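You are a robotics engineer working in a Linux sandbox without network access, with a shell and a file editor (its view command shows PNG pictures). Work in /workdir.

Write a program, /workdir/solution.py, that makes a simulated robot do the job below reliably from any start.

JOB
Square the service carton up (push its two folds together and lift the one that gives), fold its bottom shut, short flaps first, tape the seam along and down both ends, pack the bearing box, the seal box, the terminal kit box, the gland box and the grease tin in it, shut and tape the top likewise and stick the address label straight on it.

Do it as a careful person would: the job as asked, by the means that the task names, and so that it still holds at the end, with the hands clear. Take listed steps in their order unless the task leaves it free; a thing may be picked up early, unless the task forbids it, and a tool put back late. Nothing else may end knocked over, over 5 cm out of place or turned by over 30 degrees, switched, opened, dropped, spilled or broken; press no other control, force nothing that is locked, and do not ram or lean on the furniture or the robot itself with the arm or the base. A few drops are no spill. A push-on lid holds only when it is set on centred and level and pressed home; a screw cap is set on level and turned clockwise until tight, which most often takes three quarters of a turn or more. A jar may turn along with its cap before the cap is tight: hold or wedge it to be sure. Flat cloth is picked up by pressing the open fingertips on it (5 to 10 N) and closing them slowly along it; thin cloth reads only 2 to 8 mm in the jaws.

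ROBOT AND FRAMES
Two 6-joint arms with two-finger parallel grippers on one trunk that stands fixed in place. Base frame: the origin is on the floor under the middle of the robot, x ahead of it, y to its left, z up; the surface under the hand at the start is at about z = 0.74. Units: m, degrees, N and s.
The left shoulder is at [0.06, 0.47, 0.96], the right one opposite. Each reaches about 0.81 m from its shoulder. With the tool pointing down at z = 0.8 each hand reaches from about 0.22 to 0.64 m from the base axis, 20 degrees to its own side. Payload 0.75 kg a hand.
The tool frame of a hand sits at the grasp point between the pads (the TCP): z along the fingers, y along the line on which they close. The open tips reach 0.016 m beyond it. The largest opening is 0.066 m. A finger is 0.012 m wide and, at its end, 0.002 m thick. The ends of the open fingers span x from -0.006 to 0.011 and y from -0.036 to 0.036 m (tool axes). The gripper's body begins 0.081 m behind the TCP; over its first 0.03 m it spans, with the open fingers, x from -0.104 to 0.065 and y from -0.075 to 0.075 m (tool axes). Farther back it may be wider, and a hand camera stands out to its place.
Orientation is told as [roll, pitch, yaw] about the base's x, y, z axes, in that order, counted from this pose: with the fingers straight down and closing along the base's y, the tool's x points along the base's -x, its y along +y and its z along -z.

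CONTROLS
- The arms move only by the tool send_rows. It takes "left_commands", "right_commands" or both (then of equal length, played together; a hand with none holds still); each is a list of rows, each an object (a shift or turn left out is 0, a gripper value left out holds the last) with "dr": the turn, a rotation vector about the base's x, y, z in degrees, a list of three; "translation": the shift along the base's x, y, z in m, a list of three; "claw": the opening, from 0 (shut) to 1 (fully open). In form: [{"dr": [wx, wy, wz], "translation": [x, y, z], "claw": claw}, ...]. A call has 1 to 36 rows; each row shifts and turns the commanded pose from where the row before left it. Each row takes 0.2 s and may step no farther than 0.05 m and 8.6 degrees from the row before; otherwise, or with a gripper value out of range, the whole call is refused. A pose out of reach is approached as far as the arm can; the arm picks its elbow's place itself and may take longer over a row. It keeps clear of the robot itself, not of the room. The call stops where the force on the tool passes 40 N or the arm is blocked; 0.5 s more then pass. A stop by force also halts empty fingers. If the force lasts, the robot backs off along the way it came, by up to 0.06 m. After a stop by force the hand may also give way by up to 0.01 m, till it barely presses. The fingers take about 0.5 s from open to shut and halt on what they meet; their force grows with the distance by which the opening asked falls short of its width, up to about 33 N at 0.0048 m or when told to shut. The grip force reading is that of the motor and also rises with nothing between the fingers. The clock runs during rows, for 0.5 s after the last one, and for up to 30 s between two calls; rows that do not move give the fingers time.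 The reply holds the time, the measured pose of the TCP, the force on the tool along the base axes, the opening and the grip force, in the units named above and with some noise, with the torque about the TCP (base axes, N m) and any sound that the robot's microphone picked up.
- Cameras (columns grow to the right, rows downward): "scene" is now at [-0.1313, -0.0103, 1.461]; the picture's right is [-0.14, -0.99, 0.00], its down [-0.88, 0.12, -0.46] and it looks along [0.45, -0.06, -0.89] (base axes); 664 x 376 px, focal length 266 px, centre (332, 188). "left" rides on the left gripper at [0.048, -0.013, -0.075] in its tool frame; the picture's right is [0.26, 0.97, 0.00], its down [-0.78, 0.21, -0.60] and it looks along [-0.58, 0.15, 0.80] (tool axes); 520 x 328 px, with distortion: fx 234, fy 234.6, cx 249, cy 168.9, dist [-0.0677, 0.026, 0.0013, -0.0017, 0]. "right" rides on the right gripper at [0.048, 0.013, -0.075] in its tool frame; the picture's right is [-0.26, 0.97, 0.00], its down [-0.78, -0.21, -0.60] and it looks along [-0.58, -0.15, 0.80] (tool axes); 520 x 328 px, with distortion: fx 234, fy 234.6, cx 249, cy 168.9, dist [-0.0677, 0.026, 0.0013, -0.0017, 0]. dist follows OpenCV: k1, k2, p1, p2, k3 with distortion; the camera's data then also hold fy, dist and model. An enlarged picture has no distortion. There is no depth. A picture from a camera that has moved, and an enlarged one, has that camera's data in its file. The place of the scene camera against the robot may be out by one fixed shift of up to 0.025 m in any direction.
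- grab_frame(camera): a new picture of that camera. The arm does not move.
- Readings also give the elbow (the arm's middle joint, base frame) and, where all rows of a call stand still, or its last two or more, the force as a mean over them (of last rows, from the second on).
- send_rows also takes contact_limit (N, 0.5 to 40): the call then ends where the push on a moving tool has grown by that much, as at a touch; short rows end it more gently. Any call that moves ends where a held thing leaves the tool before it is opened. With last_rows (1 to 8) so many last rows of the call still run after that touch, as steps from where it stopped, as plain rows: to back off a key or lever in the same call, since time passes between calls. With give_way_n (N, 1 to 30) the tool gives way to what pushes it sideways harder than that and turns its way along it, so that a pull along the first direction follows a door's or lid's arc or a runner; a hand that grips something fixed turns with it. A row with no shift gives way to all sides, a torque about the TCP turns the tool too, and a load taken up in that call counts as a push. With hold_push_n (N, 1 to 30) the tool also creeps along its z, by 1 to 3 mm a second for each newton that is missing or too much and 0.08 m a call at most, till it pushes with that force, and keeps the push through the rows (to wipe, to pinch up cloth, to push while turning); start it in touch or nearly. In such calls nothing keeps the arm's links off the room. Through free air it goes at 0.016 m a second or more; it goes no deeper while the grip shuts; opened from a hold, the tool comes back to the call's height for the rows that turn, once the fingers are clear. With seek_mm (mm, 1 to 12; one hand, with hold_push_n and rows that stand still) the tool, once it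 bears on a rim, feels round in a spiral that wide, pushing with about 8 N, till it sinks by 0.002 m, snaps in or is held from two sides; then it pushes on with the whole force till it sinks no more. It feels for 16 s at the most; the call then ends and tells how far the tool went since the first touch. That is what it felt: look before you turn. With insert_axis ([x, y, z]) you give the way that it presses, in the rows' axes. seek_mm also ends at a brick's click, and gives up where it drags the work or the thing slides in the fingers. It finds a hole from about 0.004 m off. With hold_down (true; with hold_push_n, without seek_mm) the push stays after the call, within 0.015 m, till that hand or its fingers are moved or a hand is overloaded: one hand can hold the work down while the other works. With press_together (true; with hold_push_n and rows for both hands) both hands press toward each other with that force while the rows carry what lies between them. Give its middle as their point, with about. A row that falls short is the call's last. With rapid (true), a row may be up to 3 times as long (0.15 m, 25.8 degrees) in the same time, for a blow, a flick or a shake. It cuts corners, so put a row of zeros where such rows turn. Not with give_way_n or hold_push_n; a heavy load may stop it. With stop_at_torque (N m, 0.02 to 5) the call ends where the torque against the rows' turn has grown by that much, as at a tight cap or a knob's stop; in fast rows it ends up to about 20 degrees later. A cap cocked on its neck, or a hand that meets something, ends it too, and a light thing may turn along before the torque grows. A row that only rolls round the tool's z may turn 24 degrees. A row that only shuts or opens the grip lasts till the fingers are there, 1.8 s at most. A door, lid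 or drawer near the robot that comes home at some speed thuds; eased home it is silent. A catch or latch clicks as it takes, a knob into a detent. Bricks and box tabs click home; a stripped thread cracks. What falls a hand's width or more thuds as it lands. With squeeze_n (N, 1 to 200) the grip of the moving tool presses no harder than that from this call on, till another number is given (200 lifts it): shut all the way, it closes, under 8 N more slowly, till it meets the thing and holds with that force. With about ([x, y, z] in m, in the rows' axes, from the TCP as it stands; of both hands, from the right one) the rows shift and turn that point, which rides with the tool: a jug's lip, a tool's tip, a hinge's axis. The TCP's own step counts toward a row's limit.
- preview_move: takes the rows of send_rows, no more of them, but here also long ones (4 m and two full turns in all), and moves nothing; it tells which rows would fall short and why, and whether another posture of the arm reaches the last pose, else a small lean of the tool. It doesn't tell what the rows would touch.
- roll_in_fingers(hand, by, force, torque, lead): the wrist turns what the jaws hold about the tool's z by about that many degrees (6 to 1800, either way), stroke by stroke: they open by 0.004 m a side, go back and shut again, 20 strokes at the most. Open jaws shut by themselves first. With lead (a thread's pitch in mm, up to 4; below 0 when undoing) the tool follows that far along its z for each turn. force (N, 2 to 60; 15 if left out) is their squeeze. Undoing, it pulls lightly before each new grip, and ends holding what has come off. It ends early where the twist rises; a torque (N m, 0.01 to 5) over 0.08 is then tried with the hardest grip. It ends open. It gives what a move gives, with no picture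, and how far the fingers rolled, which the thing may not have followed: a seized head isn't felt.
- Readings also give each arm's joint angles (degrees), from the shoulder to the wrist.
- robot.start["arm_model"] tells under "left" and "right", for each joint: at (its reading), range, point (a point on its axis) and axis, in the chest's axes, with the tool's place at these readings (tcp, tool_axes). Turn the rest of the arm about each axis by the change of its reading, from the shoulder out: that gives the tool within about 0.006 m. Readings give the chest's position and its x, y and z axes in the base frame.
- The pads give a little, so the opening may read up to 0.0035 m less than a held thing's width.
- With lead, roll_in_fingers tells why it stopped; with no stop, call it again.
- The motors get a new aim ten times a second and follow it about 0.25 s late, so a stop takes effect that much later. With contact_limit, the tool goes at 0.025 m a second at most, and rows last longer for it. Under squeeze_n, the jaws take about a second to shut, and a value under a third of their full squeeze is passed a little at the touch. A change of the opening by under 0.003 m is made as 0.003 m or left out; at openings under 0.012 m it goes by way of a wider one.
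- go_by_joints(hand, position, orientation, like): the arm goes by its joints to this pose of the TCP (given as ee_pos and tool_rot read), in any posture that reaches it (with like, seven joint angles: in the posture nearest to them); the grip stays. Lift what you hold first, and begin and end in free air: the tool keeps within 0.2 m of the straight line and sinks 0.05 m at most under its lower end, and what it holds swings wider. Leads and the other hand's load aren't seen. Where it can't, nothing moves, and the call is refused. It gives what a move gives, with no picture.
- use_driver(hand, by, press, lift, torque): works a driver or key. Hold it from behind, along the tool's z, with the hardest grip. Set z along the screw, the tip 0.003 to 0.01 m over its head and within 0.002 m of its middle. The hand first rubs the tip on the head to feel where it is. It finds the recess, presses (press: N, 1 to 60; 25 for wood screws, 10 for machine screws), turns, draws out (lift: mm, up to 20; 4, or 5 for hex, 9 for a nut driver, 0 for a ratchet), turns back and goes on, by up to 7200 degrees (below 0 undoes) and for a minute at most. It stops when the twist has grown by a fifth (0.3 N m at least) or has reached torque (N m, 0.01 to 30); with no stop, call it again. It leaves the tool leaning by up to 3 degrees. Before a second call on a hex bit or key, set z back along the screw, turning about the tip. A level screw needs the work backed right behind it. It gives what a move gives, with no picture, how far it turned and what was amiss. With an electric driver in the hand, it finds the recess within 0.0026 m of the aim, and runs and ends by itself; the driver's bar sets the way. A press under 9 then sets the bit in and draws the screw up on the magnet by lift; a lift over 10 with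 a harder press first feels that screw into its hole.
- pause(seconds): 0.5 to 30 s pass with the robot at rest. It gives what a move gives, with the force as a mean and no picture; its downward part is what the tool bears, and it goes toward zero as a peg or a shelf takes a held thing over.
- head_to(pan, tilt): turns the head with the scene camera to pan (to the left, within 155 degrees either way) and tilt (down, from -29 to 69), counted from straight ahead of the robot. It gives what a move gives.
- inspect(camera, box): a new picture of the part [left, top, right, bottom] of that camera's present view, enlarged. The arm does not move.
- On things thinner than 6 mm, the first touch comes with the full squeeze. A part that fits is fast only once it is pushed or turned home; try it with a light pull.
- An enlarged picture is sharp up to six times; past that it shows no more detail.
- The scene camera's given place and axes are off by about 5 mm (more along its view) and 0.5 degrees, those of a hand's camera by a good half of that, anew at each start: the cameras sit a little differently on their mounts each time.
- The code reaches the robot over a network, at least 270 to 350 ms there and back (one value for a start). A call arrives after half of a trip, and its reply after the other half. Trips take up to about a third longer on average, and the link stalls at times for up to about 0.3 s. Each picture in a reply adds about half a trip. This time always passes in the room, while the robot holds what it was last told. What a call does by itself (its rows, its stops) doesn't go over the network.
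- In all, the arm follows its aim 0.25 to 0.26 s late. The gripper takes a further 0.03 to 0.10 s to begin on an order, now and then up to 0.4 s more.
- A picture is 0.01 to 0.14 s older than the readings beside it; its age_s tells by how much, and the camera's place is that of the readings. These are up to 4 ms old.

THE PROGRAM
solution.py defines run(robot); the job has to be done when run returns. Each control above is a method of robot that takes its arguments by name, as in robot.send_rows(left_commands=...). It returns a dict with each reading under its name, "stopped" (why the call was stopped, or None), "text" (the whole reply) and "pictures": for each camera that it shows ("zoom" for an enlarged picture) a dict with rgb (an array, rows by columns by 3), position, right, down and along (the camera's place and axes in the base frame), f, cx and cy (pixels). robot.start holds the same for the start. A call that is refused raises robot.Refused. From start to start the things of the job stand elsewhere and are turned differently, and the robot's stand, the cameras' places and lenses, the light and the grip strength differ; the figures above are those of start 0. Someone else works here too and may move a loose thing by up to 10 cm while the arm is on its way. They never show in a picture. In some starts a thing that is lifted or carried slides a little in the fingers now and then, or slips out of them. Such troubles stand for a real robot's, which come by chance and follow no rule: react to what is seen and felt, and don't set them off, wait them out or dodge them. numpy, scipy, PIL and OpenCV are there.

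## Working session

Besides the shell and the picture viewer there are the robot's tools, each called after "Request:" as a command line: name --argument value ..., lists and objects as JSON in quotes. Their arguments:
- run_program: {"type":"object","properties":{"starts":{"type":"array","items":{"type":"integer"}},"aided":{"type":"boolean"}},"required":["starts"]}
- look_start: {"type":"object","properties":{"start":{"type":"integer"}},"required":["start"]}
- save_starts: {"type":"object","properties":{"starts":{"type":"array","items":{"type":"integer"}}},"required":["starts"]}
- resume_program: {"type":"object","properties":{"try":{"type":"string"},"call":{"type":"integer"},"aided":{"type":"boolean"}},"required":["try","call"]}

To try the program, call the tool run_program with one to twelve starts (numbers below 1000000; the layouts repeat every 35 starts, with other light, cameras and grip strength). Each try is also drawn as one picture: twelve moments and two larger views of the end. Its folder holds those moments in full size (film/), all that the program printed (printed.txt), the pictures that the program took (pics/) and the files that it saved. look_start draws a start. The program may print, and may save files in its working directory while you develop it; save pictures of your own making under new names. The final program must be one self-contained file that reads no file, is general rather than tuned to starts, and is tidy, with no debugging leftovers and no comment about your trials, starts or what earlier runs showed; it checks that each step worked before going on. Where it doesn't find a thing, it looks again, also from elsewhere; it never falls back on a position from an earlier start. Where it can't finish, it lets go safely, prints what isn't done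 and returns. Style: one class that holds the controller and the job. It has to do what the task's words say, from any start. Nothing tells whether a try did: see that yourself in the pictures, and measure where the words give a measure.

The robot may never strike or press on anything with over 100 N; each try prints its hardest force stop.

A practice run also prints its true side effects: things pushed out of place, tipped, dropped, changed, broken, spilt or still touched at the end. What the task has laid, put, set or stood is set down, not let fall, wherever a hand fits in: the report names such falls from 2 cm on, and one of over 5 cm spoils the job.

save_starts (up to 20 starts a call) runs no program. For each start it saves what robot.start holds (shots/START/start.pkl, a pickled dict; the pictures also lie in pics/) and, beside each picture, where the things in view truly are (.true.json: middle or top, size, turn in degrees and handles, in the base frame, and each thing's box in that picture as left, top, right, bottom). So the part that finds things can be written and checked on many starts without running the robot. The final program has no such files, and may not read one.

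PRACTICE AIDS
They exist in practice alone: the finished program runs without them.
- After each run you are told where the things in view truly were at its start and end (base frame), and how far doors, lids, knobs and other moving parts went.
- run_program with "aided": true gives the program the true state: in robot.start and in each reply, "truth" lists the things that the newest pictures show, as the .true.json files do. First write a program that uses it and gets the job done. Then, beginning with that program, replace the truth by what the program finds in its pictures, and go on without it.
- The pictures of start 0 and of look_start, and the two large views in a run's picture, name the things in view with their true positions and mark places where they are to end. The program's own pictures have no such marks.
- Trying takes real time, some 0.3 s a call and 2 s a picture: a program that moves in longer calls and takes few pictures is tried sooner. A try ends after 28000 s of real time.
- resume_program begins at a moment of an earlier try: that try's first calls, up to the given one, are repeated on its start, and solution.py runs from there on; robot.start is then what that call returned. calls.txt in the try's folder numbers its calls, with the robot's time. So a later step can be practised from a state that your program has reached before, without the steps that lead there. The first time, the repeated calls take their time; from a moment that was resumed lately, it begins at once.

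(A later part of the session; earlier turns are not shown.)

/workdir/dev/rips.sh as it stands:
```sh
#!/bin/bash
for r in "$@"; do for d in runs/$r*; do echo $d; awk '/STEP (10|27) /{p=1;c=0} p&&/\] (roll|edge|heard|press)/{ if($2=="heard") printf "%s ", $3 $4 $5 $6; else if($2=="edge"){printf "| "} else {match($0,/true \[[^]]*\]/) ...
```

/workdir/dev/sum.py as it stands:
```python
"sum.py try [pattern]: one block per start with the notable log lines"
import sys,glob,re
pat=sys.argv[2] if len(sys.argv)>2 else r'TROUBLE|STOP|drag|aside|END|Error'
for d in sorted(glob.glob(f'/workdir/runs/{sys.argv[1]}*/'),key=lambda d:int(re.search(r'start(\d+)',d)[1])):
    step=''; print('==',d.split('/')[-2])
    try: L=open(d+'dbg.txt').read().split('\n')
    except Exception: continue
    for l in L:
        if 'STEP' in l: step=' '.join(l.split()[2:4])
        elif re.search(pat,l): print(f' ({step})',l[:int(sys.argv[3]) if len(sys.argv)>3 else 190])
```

Request:
run_program --starts '[35,37,42,56,54,40]' --aided true

```text
start 35: the program ran to its end; ended at 2148 s after 1097 calls; force stops 0; side effects: none; picture: runs/114_start35/film.png
truly, at the start (base frame, m): service carton middle [0.383, 0.018, 0.742], turned -87.0 degrees; bearing box middle [0.347, 0.21, 0.757], turned 73.0 degrees; service carton inside top [0.339, 0.016, 0.828], turned -87.0 degrees; seal box middle [0.31, 0.312, 0.752], turned -159.0 degrees; terminal kit box middle [0.528, 0.229, 0.758], turned 2.0 degrees; gland box middle [0.412, 0.328, 0.756], turned 60.0 degrees; grease tin middle [0.404, -0.306, 0.758], turned -88.0 degrees; address label middle [0.528, 0.359, 0.815], turned -75.0 degrees; service carton front bottom flap middle [0.289, 0.013, 0.742], turned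 to 0.0 degrees (shut 90.0, open 0.0); service carton left bottom flap middle [0.291, 0.049, 0.749], turned to 0.0 degrees (shut 90.0, open 0.0); service carton back bottom flap middle [0.298, -0.156, 0.752], turned to 0.0 degrees (shut 90.0, open 0.0); service carton left wall middle [0.381, 0.053, 0.749], turned to 2.0 degrees (shut 90.0, open 0.0); service carton back wall middle [0.392, -0.151, 0.752], turned to 178.0 degrees (shut 90.0, open 0.0); service carton front top flap middle [0.477, 0.023, 0.742], turned to 0.0 degrees (shut 90.0, open 0.0); service carton left top flap middle [0.471, 0.058, 0.749], turned to 0.0 degrees (shut 90.0, open 0.0); service carton back top flap middle [0.485, -0.147, 0.752], turned to 0.0 degrees (shut 90.0, open 0.0)
truly, at the end (base frame, m): service carton middle [0.302, -0.132, 0.792], turned 153.0 degrees; address label middle [0.322, -0.097, 0.845], turned -118.0 degrees; service carton front top flap middle [0.322, -0.094, 0.843], turned to 90.2 degrees (shut 90.0, open 0.0); service carton left top flap middle [0.415, -0.091, 0.839], turned to 89.9 degrees (shut 90.0, open 0.0); service carton right top flap middle [0.274, -0.022, 0.839], turned to 89.9 degrees (shut 90.0, open 0.0); service carton back top flap middle [0.367, -0.019, 0.843], turned to 89.8 degrees (shut 90.0, open 0.0); service carton left wall middle [0.453, -0.113, 0.792], turned to 92.1 degrees (shut 90.0, open 0.0); service carton back wall middle [0.387, 0.019, 0.792], turned to 87.9 degrees (shut 90.0, open 0.0); service carton right wall middle [0.236, -0.001, 0.792], turned to 92.1 degrees (shut 90.0, open 0.0); red tape gun middle [0.469, -0.399, 0.769], turned 18.0 degrees
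truly, parts that move: service carton front bottom flap turns from 90 (shut) to 0 (open) degrees: 0 at the start, -1.1 to 90.4 on the way, 90 at the end; service carton left bottom flap turns from 90 (shut) to 0 (open) degrees: 0 at the start, -38.3 to 151.5 on the way, 89.8 at the end; service carton back bottom flap turns from 90 (shut) to 0 (open) degrees: 0 at the start, 0 to 90.3 on the way, 90 at the end; service carton left wall turns from 90 (shut) to 0 (open) degrees: 2 at the start, 2 to 135 on the way, 92.1 at the end; service carton back wall turns from 90 (shut) to 0 (open) degrees: 178 at the start, 45 to 178 on the way, 87.9 at the end; service carton front top flap turns from 90 (shut) to 0 (open) degrees: 0 at the start, -73.4 to 90.3 on the way, 90.2 at the end; service carton left top flap turns from 90 (shut) to 0 (open) degrees: 0 at the start, -0.3 to 131.6 on the way, 89.9 at the end; service carton back top flap turns from 90 (shut) to 0 (open) degrees: 0 at the start, -28.2 to 90.3 on the way, 89.8 at the end
END 32

start 37: the program ran to its end; ended at 2046 s after 1079 calls; force stops 0; side effects: none; picture: runs/114_start37/film.png
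truly, at the start (base frame, m): bearing box middle [0.321, 0.499, 0.757], turned -175.0 degrees; service carton inside top [0.422, 0.106, 0.828], turned -104.0 degrees; seal box middle [0.508, 0.298, 0.752], turned 95.0 degrees; terminal kit box middle [0.341, 0.29, 0.758], turned -121.0 degrees; gland box middle [0.439, 0.484, 0.756], turned -119.0 degrees; grease tin middle [0.361, -0.211, 0.758], turned -87.0 degrees; address label middle [0.607, 0.398, 0.815], turned -107.0 degrees; service carton back bottom flap middle [0.332, -0.047, 0.752], turned to 0.0 degrees (shut 90.0, open 0.0); service carton front bottom flap middle [0.374, 0.118, 0.742], turned to 0.0 degrees (shut 90.0, open 0.0); service carton back wall middle [0.423, -0.07, 0.752], turned to 178.0 degrees (shut 90.0, open 0.0); service carton left bottom flap middle [0.386, 0.151, 0.749], turned to 0.0 degrees (shut 90.0, open 0.0); service carton left wall middle [0.474, 0.129, 0.749], turned to 2.0 degrees (shut 90.0, open 0.0); service carton back top flap middle [0.514, -0.093, 0.752], turned to 0.0 degrees (shut 90.0, open 0.0); service carton front top flap middle [0.556, 0.072, 0.742], turned to 0.0 degrees (shut 90.0, open 0.0); service carton left top flap middle [0.561, 0.107, 0.749], turned to 0.0 degrees (shut 90.0, open 0.0); label feeder middle [0.632, 0.39, 0.777], turned -107.0 degrees
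truly, at the end (base frame, m): service carton middle [0.321, -0.136, 0.792], turned 153.0 degrees; address label middle [0.343, -0.099, 0.845], turned -117.0 degrees; service carton front top flap middle [0.34, -0.097, 0.843], turned to 90.3 degrees (shut 90.0, open 0.0); service carton left top flap middle [0.434, -0.093, 0.839], turned to 90.0 degrees (shut 90.0, open 0.0); service carton right top flap middle [0.292, -0.026, 0.839], turned to 90.0 degrees (shut 90.0, open 0.0); service carton back top flap middle [0.385, -0.022, 0.843], turned to 89.8 degrees (shut 90.0, open 0.0); red tape gun middle [0.466, -0.3, 0.769], turned 22.0 degrees; service carton left wall middle [0.472, -0.114, 0.792], turned to 92.1 degrees (shut 90.0, open 0.0); service carton right wall middle [0.254, -0.005, 0.792], turned to 92.1 degrees (shut 90.0, open 0.0); service carton back wall middle [0.404, 0.017, 0.792], turned to 87.9 degrees (shut 90.0, open 0.0)
truly, parts that move: service carton back bottom flap turns from 90 (shut) to 0 (open) degrees: 0 at the start, 0 to 90.4 on the way, 90 at the end; service carton front bottom flap turns from 90 (shut) to 0 (open) degrees: 0 at the start, -0.1 to 90.4 on the way, 90 at the end; service carton back wall turns from 90 (shut) to 0 (open) degrees: 178 at the start, 45 to 178 on the way, 87.9 at the end; service carton left bottom flap turns from 90 (shut) to 0 (open) degrees: 0 at the start, -39.9 to 151.2 on the way, 89.7 at the end; service carton left wall turns from 90 (shut) to 0 (open) degrees: 2 at the start, 2 to 135 on the way, 92.1 at the end; service carton back top flap turns from 90 (shut) to 0 (open) degrees: 0 at the start, -28.8 to 90.3 on the way, 89.8 at the end; service carton front top flap turns from 90 (shut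) to 0 (open) degrees: 0 at the start, -73.5 to 90.3 on the way, 90.3 at the end; service carton left top flap turns from 90 (shut) to 0 (open) degrees: 0 at the start, -0.1 to 131.6 on the way, 90 at the end
END 32

start 42: the program ran to its end; ended at 1022 s after 535 calls; force stops 0; side effects: sp gun is still touched; picture: runs/114_start42/film.png
truly, at the start (base frame, m): service carton middle [0.382, -0.019, 0.742], turned -77.0 degrees; bearing box middle [0.423, 0.303, 0.757], turned 73.0 degrees; service carton inside top [0.338, -0.029, 0.828], turned -77.0 degrees; seal box middle [0.326, 0.26, 0.752], turned 171.0 degrees; terminal kit box middle [0.567, 0.087, 0.758], turned 3.0 degrees; gland box middle [0.33, 0.166, 0.756], turned 176.0 degrees; grease tin middle [0.308, -0.379, 0.758], turned -93.0 degrees; address label middle [0.512, 0.317, 0.815], turned -92.0 degrees; service carton back bottom flap middle [0.329, -0.206, 0.752], turned to 0.0 degrees (shut 90.0, open 0.0); label feeder middle [0.538, 0.316, 0.777], turned -92.0 degrees; service carton left wall middle [0.374, 0.015, 0.749], turned to 2.0 degrees (shut 90.0, open 0.0); service carton left top flap middle [0.461, 0.036, 0.749], turned to 0.0 degrees (shut 90.0, open 0.0); service carton back wall middle [0.42, -0.184, 0.752], turned to 178.0 degrees (shut 90.0, open 0.0); service carton front bottom flap middle [0.29, -0.04, 0.742], turned to 0.0 degrees (shut 90.0, open 0.0); service carton left bottom flap middle [0.286, -0.005, 0.749], turned to 0.0 degrees (shut 90.0, open 0.0); service carton front top flap middle [0.473, 0.002, 0.742], turned to 0.0 degrees (shut 90.0, open 0.0)
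truly, at the end (base frame, m): service carton middle [0.324, -0.104, 0.876], turned -52.0 degrees; bearing box middle [0.423, 0.303, 0.757], turned 73.0 degrees; seal box middle [0.326, 0.26, 0.752], turned 171.0 degrees; terminal kit box middle [0.567, 0.087, 0.758], turned 3.0 degrees; gland box middle [0.329, 0.177, 0.756], turned -179.0 degrees; grease tin middle [0.308, -0.379, 0.758], turned -93.0 degrees; address label middle [0.512, 0.317, 0.815], turned -92.0 degrees; service carton left bottom flap middle [0.344, 0.008, 0.921], turned to 92.8 degrees (shut 90.0, open 0.0); red tape gun middle [0.461, -0.138, 1.072], turned 129.0 degrees; service carton front bottom flap middle [0.357, -0.077, 0.927], turned to 90.3 degrees (shut 90.0, open 0.0); service carton back bottom flap middle [0.43, -0.028, 0.927], turned to 90.3 degrees (shut 90.0, open 0.0); service carton left wall middle [0.318, 0.043, 0.876], turned to 87.8 degrees (shut 90.0, open 0.0); service carton right bottom flap middle [0.444, -0.114, 0.922], turned to 92.2 degrees (shut 90.0, open 0.0); service carton back wall middle [0.464, -0.002, 0.876], turned to 92.2 degrees (shut 90.0, open 0.0); service carton right wall middle [0.469, -0.148, 0.876], turned to 87.8 degrees (shut 90.0, open 0.0); service carton left top flap middle [0.318, 0.043, 0.787], turned to 0.0 degrees (shut 90.0, open 0.0)
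truly, parts that move: service carton back bottom flap turns from 90 (shut) to 0 (open) degrees: 0 at the start, 0 to 90.7 on the way, 90.3 at the end; service carton left wall turns from 90 (shut) to 0 (open) degrees: 2 at the start, 2 to 135 on the way, 87.8 at the end; service carton left top flap turns from 90 (shut) to 0 (open) degrees: 0 at the start, 0 to 0 on the way, 0 at the end; service carton back wall turns from 90 (shut) to 0 (open) degrees: 178 at the start, 45 to 178 on the way, 92.2 at the end; service carton front bottom flap turns from 90 (shut) to 0 (open) degrees: 0 at the start, -0.1 to 90.7 on the way, 90.3 at the end; service carton left bottom flap turns from 90 (shut) to 0 (open) degrees: 0 at the start, -39.2 to 152.1 on the way, 92.8 at the end; service carton front top flap turns from 90 (shut) to 0 (open) degrees: 0 at the start, -2.7 to 6.9 on the way, 0.4 at the end; service carton back top flap turns from 90 (shut) to 0 (open) degrees: 0 at the start, -4.5 to 2.4 on the way, 0 at the end
TROUBLE 12 check_tape the tape has a gap
TROUBLE 10 tape_seam the left arm cannot reach [0.445 0.007 0.984]

start 56: the program ran to its end; ended at 2128 s after 1146 calls; force stops 0; side effects: sp gun is still touched; picture: runs/114_start56/film.png
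truly, at the start (base frame, m): service carton middle [0.44, 0.035, 0.742], turned -90.0 degrees; bearing box middle [0.418, 0.226, 0.757], turned -71.0 degrees; service carton inside top [0.395, 0.035, 0.828], turned -90.0 degrees; seal box middle [0.474, 0.336, 0.752], turned 170.0 degrees; terminal kit box middle [0.316, 0.41, 0.758], turned 76.0 degrees; gland box middle [0.322, 0.205, 0.756], turned 61.0 degrees; grease tin middle [0.32, -0.32, 0.758], turned -90.0 degrees; address label middle [0.59, 0.28, 0.815], turned -90.0 degrees; service carton back bottom flap middle [0.346, -0.135, 0.752], turned to 0.0 degrees (shut 90.0, open 0.0); service carton front bottom flap middle [0.346, 0.035, 0.742], turned to 0.0 degrees (shut 90.0, open 0.0); service carton left bottom flap middle [0.35, 0.07, 0.749], turned to 0.0 degrees (shut 90.0, open 0.0); service carton back wall middle [0.44, -0.135, 0.752], turned to 178.0 degrees (shut 90.0, open 0.0); service carton left wall middle [0.44, 0.07, 0.749], turned to 2.0 degrees (shut 90.0, open 0.0); label feeder middle [0.616, 0.28, 0.777], turned -90.0 degrees; parcel tape roll middle [0.49, 0.515, 0.764], turned -90.0 degrees; service carton back top flap middle [0.534, -0.135, 0.752], turned to 0.0 degrees (shut 90.0, open 0.0)
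truly, at the end (base frame, m): service carton middle [0.339, -0.087, 0.792], turned 132.0 degrees; gland box middle [0.401, -0.086, 0.763], turned -49.0 degrees; address label middle [0.59, 0.28, 0.815], turned -90.0 degrees; service carton right top flap middle [0.351, 0.03, 0.839], turned to 90.1 degrees (shut 90.0, open 0.0); red tape gun middle [0.474, -0.11, 0.988], turned 136.0 degrees; service carton front top flap middle [0.371, -0.059, 0.843], turned to 90.3 degrees (shut 90.0, open 0.0); service carton back top flap middle [0.435, 0.001, 0.843], turned to 90.3 degrees (shut 90.0, open 0.0); service carton right wall middle [0.322, 0.062, 0.792], turned to 89.3 degrees (shut 90.0, open 0.0); service carton left top flap middle [0.455, -0.088, 0.839], turned to 90.0 degrees (shut 90.0, open 0.0); service carton back wall middle [0.467, 0.03, 0.792], turned to 90.7 degrees (shut 90.0, open 0.0); service carton left bottom flap middle [0.455, -0.088, 0.745], turned to 89.8 degrees (shut 90.0, open 0.0); service carton left wall middle [0.484, -0.12, 0.792], turned to 89.3 degrees (shut 90.0, open 0.0); label feeder middle [0.616, 0.28, 0.777], turned -90.0 degrees; leaflet middle [0.839, -0.07, 0.873], turned -90.0 degrees
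truly, parts that move: service carton back bottom flap turns from 90 (shut) to 0 (open) degrees: 0 at the start, 0 to 90.4 on the way, 90 at the end; service carton front bottom flap turns from 90 (shut) to 0 (open) degrees: 0 at the start, -0.3 to 90.3 on the way, 90 at the end; service carton left bottom flap turns from 90 (shut) to 0 (open) degrees: 0 at the start, -39.9 to 151.7 on the way, 89.8 at the end; service carton back wall turns from 90 (shut) to 0 (open) degrees: 178 at the start, 45 to 178 on the way, 90.7 at the end; service carton left wall turns from 90 (shut) to 0 (open) degrees: 2 at the start, 2 to 135 on the way, 89.3 at the end; service carton back top flap turns from 90 (shut) to 0 (open) degrees: 0 at the start, -28.5 to 90.3 on the way, 90.3 at the end; service carton front top flap turns from 90 (shut) to 0 (open) degrees: 0 at the start, -73.2 to 90.3 on the way, 90.3 at the end; service carton left top flap turns from 90 (shut) to 0 (open) degrees: 0 at the start, -0.1 to 131.7 on the way, 90 at the end
TROUBLE 29 check_tape the tape has a gap
TROUBLE 27 tape_seam the left arm cannot reach [0.452 0.024 0.897]

start 54: the program ran to its end; ended at 2418 s after 1354 calls; force stops 0; side effects: sp gun is still touched; picture: runs/114_start54/film.png
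truly, at the start (base frame, m): service carton middle [0.49, -0.015, 0.742], turned -90.0 degrees; bearing box middle [0.336, 0.16, 0.757], turned -115.0 degrees; service carton inside top [0.445, -0.015, 0.828], turned -90.0 degrees; seal box middle [0.446, 0.34, 0.752], turned -97.0 degrees; terminal kit box middle [0.421, 0.23, 0.758], turned 177.0 degrees; gland box middle [0.349, 0.268, 0.756], turned -179.0 degrees; grease tin middle [0.37, -0.37, 0.758], turned -90.0 degrees; address label middle [0.64, 0.23, 0.815], turned -90.0 degrees; service carton back bottom flap middle [0.396, -0.185, 0.752], turned to 0.0 degrees (shut 90.0, open 0.0); service carton front bottom flap middle [0.396, -0.015, 0.742], turned to 0.0 degrees (shut 90.0, open 0.0); service carton left bottom flap middle [0.4, 0.02, 0.749], turned to 0.0 degrees (shut 90.0, open 0.0); service carton back wall middle [0.49, -0.185, 0.752], turned to 178.0 degrees (shut 90.0, open 0.0); service carton left wall middle [0.49, 0.02, 0.749], turned to 2.0 degrees (shut 90.0, open 0.0); service carton back top flap middle [0.584, -0.185, 0.752], turned to 0.0 degrees (shut 90.0, open 0.0); service carton front top flap middle [0.584, -0.015, 0.742], turned to 0.0 degrees (shut 90.0, open 0.0); parcel tape roll middle [0.54, 0.465, 0.764], turned -90.0 degrees
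truly, at the end (base frame, m): service carton middle [0.353, -0.09, 0.792], turned 128.0 degrees; gland box middle [0.419, -0.093, 0.763], turned 124.0 degrees; address label middle [0.64, 0.23, 0.815], turned -90.0 degrees; service carton right top flap middle [0.374, 0.022, 0.839], turned to 90.1 degrees (shut 90.0, open 0.0); service carton front top flap middle [0.387, -0.063, 0.843], turned to 90.3 degrees (shut 90.0, open 0.0); red tape gun middle [0.491, -0.12, 0.988], turned 128.0 degrees; service carton back top flap middle [0.46, -0.015, 0.843], turned to 90.3 degrees (shut 90.0, open 0.0); service carton right wall middle [0.349, 0.057, 0.792], turned to 92.0 degrees (shut 90.0, open 0.0); service carton left top flap middle [0.473, -0.1, 0.839], turned to 90.0 degrees (shut 90.0, open 0.0); service carton back wall middle [0.494, 0.011, 0.792], turned to 88.0 degrees (shut 90.0, open 0.0); service carton left bottom flap middle [0.473, -0.1, 0.745], turned to 89.8 degrees (shut 90.0, open 0.0); service carton left wall middle [0.498, -0.136, 0.792], turned to 92.0 degrees (shut 90.0, open 0.0); label feeder middle [0.666, 0.23, 0.777], turned -90.0 degrees; leaflet middle [0.889, -0.12, 0.873], turned -90.0 degrees
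truly, parts that move: service carton back bottom flap turns from 90 (shut) to 0 (open) degrees: 0 at the start, 0 to 90.3 on the way, 90 at the end; service carton front bottom flap turns from 90 (shut) to 0 (open) degrees: 0 at the start, 0 to 90.3 on the way, 90 at the end; service carton left bottom flap turns from 90 (shut) to 0 (open) degrees: 0 at the start, -39.3 to 151.7 on the way, 89.8 at the end; service carton back wall turns from 90 (shut) to 0 (open) degrees: 178 at the start, 45 to 178 on the way, 88 at the end; service carton left wall turns from 90 (shut) to 0 (open) degrees: 2 at the start, 2 to 135 on the way, 92 at the end; service carton back top flap turns from 90 (shut) to 0 (open) degrees: 0 at the start, -28.6 to 90.3 on the way, 90.3 at the end; service carton front top flap turns from 90 (shut) to 0 (open) degrees: 0 at the start, -73 to 90.3 on the way, 90.3 at the end; service carton left top flap turns from 90 (shut) to 0 (open) degrees: 0 at the start, -0.2 to 131.7 on the way, 90 at the end
TROUBLE 12 check_tape the tape has a gap
TROUBLE 29 check_tape the tape has a gap
TROUBLE 27 tape_seam the left arm cannot reach [0.474 0.021 0.901]

start 40: the program ran to its end; ended at 2078 s after 1081 calls; force stops 0; side effects: none; picture: runs/114_start40/film.png
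truly, at the start (base frame, m): service carton middle [0.438, -0.051, 0.742], turned -90.0 degrees; bearing box middle [0.411, 0.154, 0.757], turned 45.0 degrees; service carton inside top [0.393, -0.051, 0.828], turned -90.0 degrees; seal box middle [0.429, 0.295, 0.752], turned 166.0 degrees; terminal kit box middle [0.554, 0.199, 0.758], turned -22.0 degrees; gland box middle [0.598, 0.343, 0.756], turned 84.0 degrees; grease tin middle [0.47, -0.403, 0.758], turned -115.0 degrees; address label middle [0.664, 0.208, 0.815], turned -82.0 degrees; service carton front bottom flap middle [0.344, -0.051, 0.742], turned to 0.0 degrees (shut 90.0, open 0.0); service carton back bottom flap middle [0.344, -0.221, 0.752], turned to 0.0 degrees (shut 90.0, open 0.0); service carton left bottom flap middle [0.348, -0.016, 0.749], turned to 0.0 degrees (shut 90.0, open 0.0); service carton back wall middle [0.438, -0.221, 0.752], turned to 178.0 degrees (shut 90.0, open 0.0); service carton left wall middle [0.438, -0.016, 0.749], turned to 2.0 degrees (shut 90.0, open 0.0); service carton front top flap middle [0.532, -0.051, 0.742], turned to 0.0 degrees (shut 90.0, open 0.0); service carton left top flap middle [0.528, -0.016, 0.749], turned to 0.0 degrees (shut 90.0, open 0.0); service carton back top flap middle [0.532, -0.221, 0.752], turned to 0.0 degrees (shut 90.0, open 0.0)
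truly, at the end (base frame, m): service carton middle [0.329, -0.133, 0.792], turned 152.0 degrees; address label middle [0.351, -0.093, 0.845], turned -118.0 degrees; service carton front top flap middle [0.349, -0.095, 0.843], turned to 90.2 degrees (shut 90.0, open 0.0); service carton left top flap middle [0.443, -0.094, 0.839], turned to 90.0 degrees (shut 90.0, open 0.0); service carton right top flap middle [0.302, -0.022, 0.839], turned to 90.0 degrees (shut 90.0, open 0.0); service carton back top flap middle [0.396, -0.021, 0.843], turned to 89.9 degrees (shut 90.0, open 0.0); service carton left wall middle [0.48, -0.116, 0.792], turned to 92.1 degrees (shut 90.0, open 0.0); service carton right wall middle [0.265, 0.0, 0.792], turned to 92.1 degrees (shut 90.0, open 0.0); service carton back wall middle [0.416, 0.017, 0.792], turned to 87.9 degrees (shut 90.0, open 0.0)
truly, parts that move: service carton front bottom flap turns from 90 (shut) to 0 (open) degrees: 0 at the start, -0.8 to 90.3 on the way, 90 at the end; service carton back bottom flap turns from 90 (shut) to 0 (open) degrees: 0 at the start, 0 to 90.3 on the way, 89.8 at the end; service carton left bottom flap turns from 90 (shut) to 0 (open) degrees: 0 at the start, -40.8 to 151.3 on the way, 89.7 at the end; service carton back wall turns from 90 (shut) to 0 (open) degrees: 178 at the start, 45 to 178 on the way, 87.9 at the end; service carton left wall turns from 90 (shut) to 0 (open) degrees: 2 at the start, 2 to 135 on the way, 92.1 at the end; service carton front top flap turns from 90 (shut) to 0 (open) degrees: 0 at the start, -73.4 to 90.3 on the way, 90.2 at the end; service carton left top flap turns from 90 (shut) to 0 (open) degrees: 0 at the start, -0.2 to 131.6 on the way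, 90 at the end; service carton back top flap turns from 90 (shut) to 0 (open) degrees: 0 at the start, -29.2 to 90.3 on the way, 89.9 at the end
END 32
```

```bash
cd /workdir; python3 dev/sum.py 114 'TROUBLE|STOP|\] tape \[' 150; dev/rips.sh 114_start42 114_start56 114_start54 | cut -c1-420
```

```text
== 114_start35
 (12 check_tape) [443] tape [560m 589m 593m 573m 570m 558m 542m 538m 524m 513m 489m 486m 478m 462m 407m 418m 420m 426m]
 (16 pack_bearings) [531] TROUBLE in fetch the bearing box is not where it was
 (29 check_tape) [1047] tape [681m 644m 625m 603m 607m 590m 585m 564m 566m 551m 544m 545m 517m 502m 474m 355m 455m 489m]
== 114_start37
 (12 check_tape) [407] tape [532m 562m 588m 610m 604m 588m 580m 565m 548m 531m 515m 518m 500m 493m 489m 445m 451m 457m]
 (29 check_tape) [1026] tape [651m 650m 622m 660m 654m 639m 624m 619m 608m 593m 594m 576m 556m 538m 511m 435m 456m 474m]
== 114_start40
 (12 check_tape) [387] tape [598m 638m 624m 514m 509m 513m 509m 451m 441m 438m 440m 426m 427m 417m 409m 419m 437m 426m]
 (18 pack_terminals) [625] TROUBLE in fetch the terminal kit box is not where it was
 (29 check_tape) [1031] tape [631m 629m 592m 530m 533m 510m 529m 524m 501m 512m 509m 454m 427m 425m 423m 434m 431m 456m]
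== 114_start42
 (12 check_tape) [446] tape [997m 989m 996m 981m 1004m 1013m 1001m 1009m 1001m 1005m 1005m 1006m 999m 1005m 1016m 1008m 1003m 981m]
 (12 check_tape) [446] TROUBLE the tape has a gap [1454]
 (10 tape_seam) [534] TROUBLE the left arm cannot reach [0.445 0.007 0.984] [1417 517 494]
== 114_start54
 (12 check_tape) [459] tape [665m 662m 635m 547m 543m 543m 539m 534m 500m 502m 484m 1029m 1019m 1016m 1005m 395m 417m 417m]
 (12 check_tape) [459] TROUBLE the tape has a gap [1454]
 (12 check_tape) [636] tape [673m 681m 672m 536m 535m 539m 537m 526m 501m 507m 457m 446m 431m 433m 433m 401m 420m 413m]
 (29 check_tape) [1265] tape [970m 979m 645m 988m 1003m 1007m 1012m 1013m 1015m 1018m 1021m 1014m 1017m 1029m 1015m 1012m 1015m 915m]
 (29 check_tape) [1265] TROUBLE the tape has a gap [1454]
 (27 tape_seam) [1353] TROUBLE the left arm cannot reach [0.474 0.021 0.901] [1417 517 494]
== 114_start56
 (12 check_tape) [408] tape [632m 654m 638m 592m 604m 605m 593m 582m 591m 560m 541m 521m 524m 520m 504m 399m 444m 431m]
 (29 check_tape) [1062] tape [995m 998m 626m 1023m 989m 986m 998m 1003m 1017m 1007m 1026m 1023m 991m 994m 1010m 994m 1002m 946m]
 (29 check_tape) [1062] TROUBLE the tape has a gap [1454]
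 (27 tape_seam) [1145] TROUBLE the left arm cannot reach [0.452 0.024 0.897] [1417 517 494]
runs/114_start42
| (4m 4 w-16 h-44) (8m 3.4 w-17 h-45) (12m 3.3 w-19 h-46) (16m 4.7 w-19 h-46) (20m 5 w-19 h-44) (24m 5.4 w-19 h-43) (28m 4.7 w-19 h-44) (32m 5.2 w-20 h-44) (36m 5.2 w-20 h-44) (36m 4.7 w-22 h-25) (36m 4.5 w-21 h-1) | .-25 .-26 .-27 .-30 .-69 .-85 .-106 .-127 .-138 .-146 | | .-118 .-118 .-116 .-116 .-116 .-117 .-117 .-116 .-117 .-118 .-119 .-125 .-124 .-128 .-129 .-131 
| rip (4m 3.5 w-3 h-48) rip (4m 3.3 w-0 h-24) (4m 2.9 w2 h-5) rip (8m 3.6 w2 h-8) | rip .-2 rip .-2 rip .2 rip rip .-1 runs/114_start56
| rip (4m 4.3 w1 h-46) (4m 3.2 w3 h-28) rip (8m 4.5 w4 h-29) rip (8m 3.7 w2 h-10) | rip .-1 rip .-1 rip .-2 rip .-2 rip .-5 rip .-7 rip .-7 rip,rip .-7 rip .-8 rip .-9 | | rip (4m 3.7 w-6 h-15) rip (4m 1.7 w-3 h-29) rip (4m 3.5 w-6 h-48) (2m 2.8 w-5 h-47) (2m 2.7 w-3 h-45) snap (2m 3.2 w-5 h-44) 
| (4m 4.1 w-21 h-43) (8m 4 w-20 h-44) (12m 5.2 w-22 h-45) (16m 4.9 w-23 h-47) (20m 5.1 w-24 h-48) (24m 4.9 w-26 h-46) (28m 5.2 w-23 h-48) (32m 5.4 w-26 h-47) (36m 4.6 w-26 h-48) (36m 3.9 w-31 h-24) (36m 4 w-31 h-6) | .-46 .-47 .-52 .-56 .-75 .-72 .-71 .-71 (6m -1.4 w-71 h-6) (7m 1.8 w-73 h-7) | | (4m 707m w-67 h8) (8m -97m w-64 h9) (12m 605m w-64 h8) .-64 .-63 .-64 .-65 .-65 .-64 .-63 .-64 .-64 .-63 .-63 .-64 .-65 
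| rip (4m 4.2 w-3 h-49) rip (4m 3.8 w-0 h-31) rip (4m 3.4 w-0 h-12) | rip .8 rip .15 rip .23 rip .28 runs/114_start54
| (4m 4.4 w7 h-50) (8m 3.6 w7 h-51) (12m 4 w7 h-51) (16m 3.9 w7 h-52) rip (20m 4 w8 h-49) rip (20m 4.6 w10 h-29) rip (20m 4.3 w11 h-10) | .16 .15 .12 .13 snap,rip rip .5 rip .1 rip .0 rip,rip .2 rip .2 rip .2 | | rip (4m 3.8 w-1 h-20) (4m 2.2 w2 h-34) (8m 4.9 w2 h-35) (12m 4.7 w-1 h-33) (16m 6 w-1 h-32) (20m 6.4 w-4 h-36) rip (20m 4.4 w-6 h-48) (10m 2.7 w-5 h-53) (10m 2.8 w-5 h-52) snap (10m 2.5 w-5 h-51) 
| (4m 3.7 w-3 h-53) (8m 3.5 w-2 h-52) (12m 3.5 w-1 h-52) rip (16m 4.2 w-1 h-48) rip (16m 3.8 w1 h-30) rip (16m 3.7 w1 h-10) | rip .6 rip .5 rip .2 rip .4 rip rip .4 rip .3 rip .4 rip,rip .5 rip .7 rip .6 | | rip (4m 5.5 w6 h-19) (4m 3.7 w7 h-35) (8m 5.5 w6 h-36) (12m 5.4 w6 h-36) (16m 5.9 w6 h-36) (20m 6.3 w2 h-36) (24m 6.8 w2 h-36) rip (24m 5.1 w3 h-50) (12m 3.4 w0 h-58) snap (12m 2.6 w2 h-55) 
| (4m 3.4 w48 h-43) (8m 4.6 w47 h-48) (12m 5.4 w47 h-47) (16m 4.9 w46 h-49) (20m 5 w46 h-49) (24m 5.1 w43 h-49) (28m 5.5 w42 h-47) (32m 6.3 w41 h-46) (36m 6.4 w41 h-47) (36m 3.6 w38 h-25) (36m 3.3 w39 h-7) | (0 5.4 w13 h16) (0 -6.6 w7 h16) .-3 .-25 .-57 .-81 .-103 .-123 .-135 .-147 | | .-133 .-131 .-128 .-126 .-125 .-124 .-119 .-117 .-115 .-113 .-112 .-121 .-117 .-115 .-112 .-112 
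| rip (4m 3.3 w65 h-46) (4m 2.9 w67 h-30) rip (8m 4.9 w67 h-28) rip (8m 4.9 w68 h-10) | rip (0 5.4 w63 h12) rip .58 rip rip .57 rip .53 
```

```bash
cd /workdir && awk '/STEP 8 /{p=1} /STEP 11/{p=0} p' runs/114_start42/dbg.txt | grep -v heard | cut -c1-175 | head -60
```

```text
[250] STEP 8 hold_flaps t 540.5
[260] held [-33m -8m 193m] | lag 4 -0 2; 1 0 -1; | [350m -64m 921m -29 90] bb=90 bt=1 fb=90 lb=93 rb=92 rw=88
[266] carton [354m -63m -28.9] [352m 352m] | [350m -65m 921m -29 90] bb=90 bt=1 fb=90 ft=7 lb=93 rb=92 rw=88
[266] STEP 9 take_gun t 574.6
[269] tape gun [621m -441m 2.6] 663m 978m | [476m -395m 769m 3 0]
[273] tape gun [621m -441m 2.6] 662m 978m | [476m -395m 769m 3 0]
[276] tape gun [623m -437m 2.6] 856m | [476m -395m 769m 3 0]
[283] gun gripped 22m | lag 3 1 2; -1 0 -1; | [350m -65m 921m -29 90] bb=90 bt=-4 fb=90 ft=7 lb=93 rb=92 rw=88
[289] tape gun [-3m -2m -1m -1111m 1.6 -772m] 389m | [468m -292m 1047m -123 81]
[289] STEP 10 tape_seam t 628.9
[292] tape gun [0m 0m -0m 107m 572m -260m] 352m | [564m -166m 1002m -178 79]
[296] edge mine [139m 0m -46m] p108 true [144m -13m -42m] p108 [350m -65m -29] lag [3m -0m -0m] F1 op21.7
[298] roll 4m 4 mine [127m -3m -44m] p109 true [141m -16m -44m] p105 [350m -65m -29] lag [5m -0m -0m] F13 op22.0
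[300] roll 8m 3.4 mine [126m -3m -42m] p109 true [139m -17m -45m] p105 [350m -65m -29] lag [2m 0m -0m] F21 op22.0
[303] roll 12m 3.3 mine [124m -3m -44m] p108 true [139m -19m -46m] p104 [350m -65m -29] lag [-0m 0m 2m] F7 op22.0
[306] roll 16m 4.7 mine [123m -4m -41m] p108 true [140m -19m -46m] p103 [350m -65m -29] lag [-3m 1m 1m] F14 op22.0
[309] roll 20m 5 mine [121m -4m -39m] p108 true [141m -19m -44m] p101 [350m -65m -29] lag [-5m 1m 0m] F11 op22.4
[311] roll 24m 5.4 mine [116m -3m -38m] p108 true [140m -19m -43m] p99 [350m -65m -29] lag [-4m -0m 0m] F20 op22.7
[314] roll 28m 4.7 mine [109m -2m -36m] p108 true [140m -19m -44m] p97 [350m -65m -29] lag [-1m -1m -0m] F9 op23.1
[316] roll 32m 5.2 mine [107m -3m -36m] p108 true [141m -20m -44m] p96 [350m -65m -29] lag [-3m 0m 0m] F20 op23.1
[318] roll 36m 5.2 mine [103m -3m -34m] p108 true [140m -20m -44m] p95 [350m -65m -29] lag [-3m -0m 0m] F20 op23.4
[321] roll 36m 4.7 mine [99m -3m -15m] p106 true [139m -22m -25m] p93 [350m -65m -29] lag [1m 0m 0m] F8 op23.8
[324] roll 36m 4.5 mine [98m -2m 6m] p104 true [139m -21m -1m] p91 [350m -65m -29] lag [2m -1m -4m] F20 op23.8
[326] tape gun [1m -0m 0m -39m -2.1 2] 356m | [515m -143m 1086m -137 74]
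[329] edge mine [110m 0m 22m] p97 true [113m -18m 27m] p97 [350m -65m -29] lag [0m -0m -1m] F17 op21.7
[332] roll 0 3.6 mine [112m -2m 9m] p97 true [112m -25m 17m] p98 [350m -65m -29] lag [-2m 2m 5m] F9 op21.7
[335] roll 0 4.8 mine [91m -2m 8m] p97 true [89m -26m 16m] p98 [350m -65m -29] lag [-4m 2m 6m] F10 op21.7
[338] roll 0 5.7 mine [66m 0m 7m] p97 true [64m -27m 16m] p98 [350m -65m -29] lag [-2m -0m 7m] F10 op21.7
[341] roll 0 3.9 mine [40m -1m 7m] p97 true [38m -30m 17m] p98 [350m -65m -29] lag [0m 1m 7m] F8 op21.7
[347] side | lag 1 0 -4; 1 -2 8; | [398m -49m 921m -55 90] bb=91 bt=2 fb=91 ft=7 lb=96 rb=95 rw=88
[348] tape gun [0m 1m 0m 114m -2.8 -1.5] 326m | [450m -106m 1068m -144 70]
[350] roll 0 4 mine [10m -1m 8m] p86 true [8m -69m 16m] p86 [398m -49m -55] lag [-0m 1m 6m] F11 op21.7
[352] roll 0 7.6 mine [-20m -1m 8m] p69 true [-19m -85m 18m] p68 [398m -49m -55] lag [0m 1m 6m] F5 op21.7
[355] roll 3m 5.6 mine [-52m -1m 0m] p55 true [-45m -106m 12m] p53 [398m -49m -55] lag [2m 1m 11m] F11 op21.7
[358] roll 5m -546m mine [-95m -0m -13m] p45 true [-86m -127m -2m] p44 [398m -49m -55] lag [15m 0m 22m] F12 op21.7
[360] roll 6m -672m mine [-118m -0m -18m] p38 true [-110m -138m -8m] p37 [398m -49m -55] lag [18m 0m 26m] F13 op21.7
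[362] roll 7m -222m mine [-137m 0m -21m] p33 true [-125m -146m -12m] p31 [398m -49m -55] lag [19m -0m 28m] F13 op21.7
[364] tape gun [-0m 0m 0m 40m -2 1.9] 161m | [124m 70m 1033m -52 84]
[368] edge mine [-152m -0m -2m] p21 true [-145m -148m 2m] p21 [398m -49m -55] lag [0m 0m -0m] F10 op21.7
[370] tape gun [1m 0m 0m 26m -4.1 -21m] 213m | [130m 69m 1018m -50 85]
[374] edge mine [-144m 0m -10m] p20 true [-140m -135m -8m] p20 [398m -49m -55] lag [0m -0m -2m] F2 op21.7
[377] roll 4m -157m mine [-110m 1m -4m] p17 true [-112m -118m -2m] p17 [398m -49m -55] lag [-22m 2m -5m] F11 op21.7
[380] roll 8m 29m mine [-106m 1m -4m] p17 true [-108m -118m -2m] p17 [398m -49m -55] lag [-22m 2m -4m] F11 op21.7
[383] roll 12m 519m mine [-103m 2m -4m] p17 true [-108m -116m -4m] p18 [398m -49m -55] lag [-21m 1m -2m] F7 op21.7
[386] roll 16m 696m mine [-100m 2m -4m] p17 true [-103m -116m -4m] p18 [399m -49m -55] lag [-20m 1m -1m] F6 op21.7
[389] roll 20m 925m mine [-96m 2m -2m] p17 true [-101m -116m -3m] p19 [399m -49m -55] lag [-20m 1m -1m] F6 op21.7
[391] roll 24m 915m mine [-93m 3m -1m] p17 true [-97m -117m -2m] p19 [399m -49m -55] lag [-19m 0m -0m] F17 op21.7
[393] roll 28m 1.3 mine [-87m 2m 0m] p17 true [-94m -117m -2m] p19 [399m -49m -55] lag [-21m 1m -0m] F17 op21.7
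[395] roll 32m 668m mine [-83m 2m 2m] p17 true [-89m -116m 1m] p19 [399m -49m -55] lag [-21m 1m -0m] F17 op21.7
[397] roll 36m 1116m mine [-79m 2m 3m] p17 true [-87m -117m 1m] p20 [399m -49m -55] lag [-21m 1m 0m] F17 op21.7
[400] roll 36m -1062m mine [-76m 2m -10m] p19 true [-82m -118m -12m] p21 [399m -49m -55] lag [-24m 1m -2m] F12 op21.7
[403] roll 36m -811m mine [-76m 2m -27m] p23 true [-81m -119m -27m] p24 [399m -49m -55] lag [-24m 1m -0m] F6 op21.7
[406] roll 18m -540m mine [-90m 3m -41m] p30 true [-95m -125m -38m] p32 [399m -49m -55] lag [-28m 0m 1m] F15 op21.7
[409] roll 18m -443m mine [-88m 3m -40m] p40 true [-93m -124m -35m] p42 [399m -49m -55] lag [-30m -0m 0m] F14 op21.7
[411] roll 18m 28m mine [-89m 2m -40m] p48 true [-91m -128m -34m] p50 [399m -48m -55] lag [-29m 1m 0m] F15 op21.7
[414] roll 18m -164m mine [-87m 3m -41m] p54 true [-91m -129m -31m] p56 [400m -48m -55] lag [-31m 0m 1m] F12 op21.7
[417] roll 18m 1.7 mine [-86m 3m -41m] p60 true [-88m -131m -29m] p62 [400m -48m -55] lag [-32m 0m 1m] F15 op21.7
[419] away mine [-150m 2m -31m] p51 true [-143m -160m -21m] p53 [400m -48m -55] lag [-6m -2m 3m] F13 op21.7
[421] tape gun [-0m -0m -0m -5m 181m -2.3] 319m | [149m -121m 1121m -79 69]
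[447] STEP 8 hold_flaps t 870.7
```

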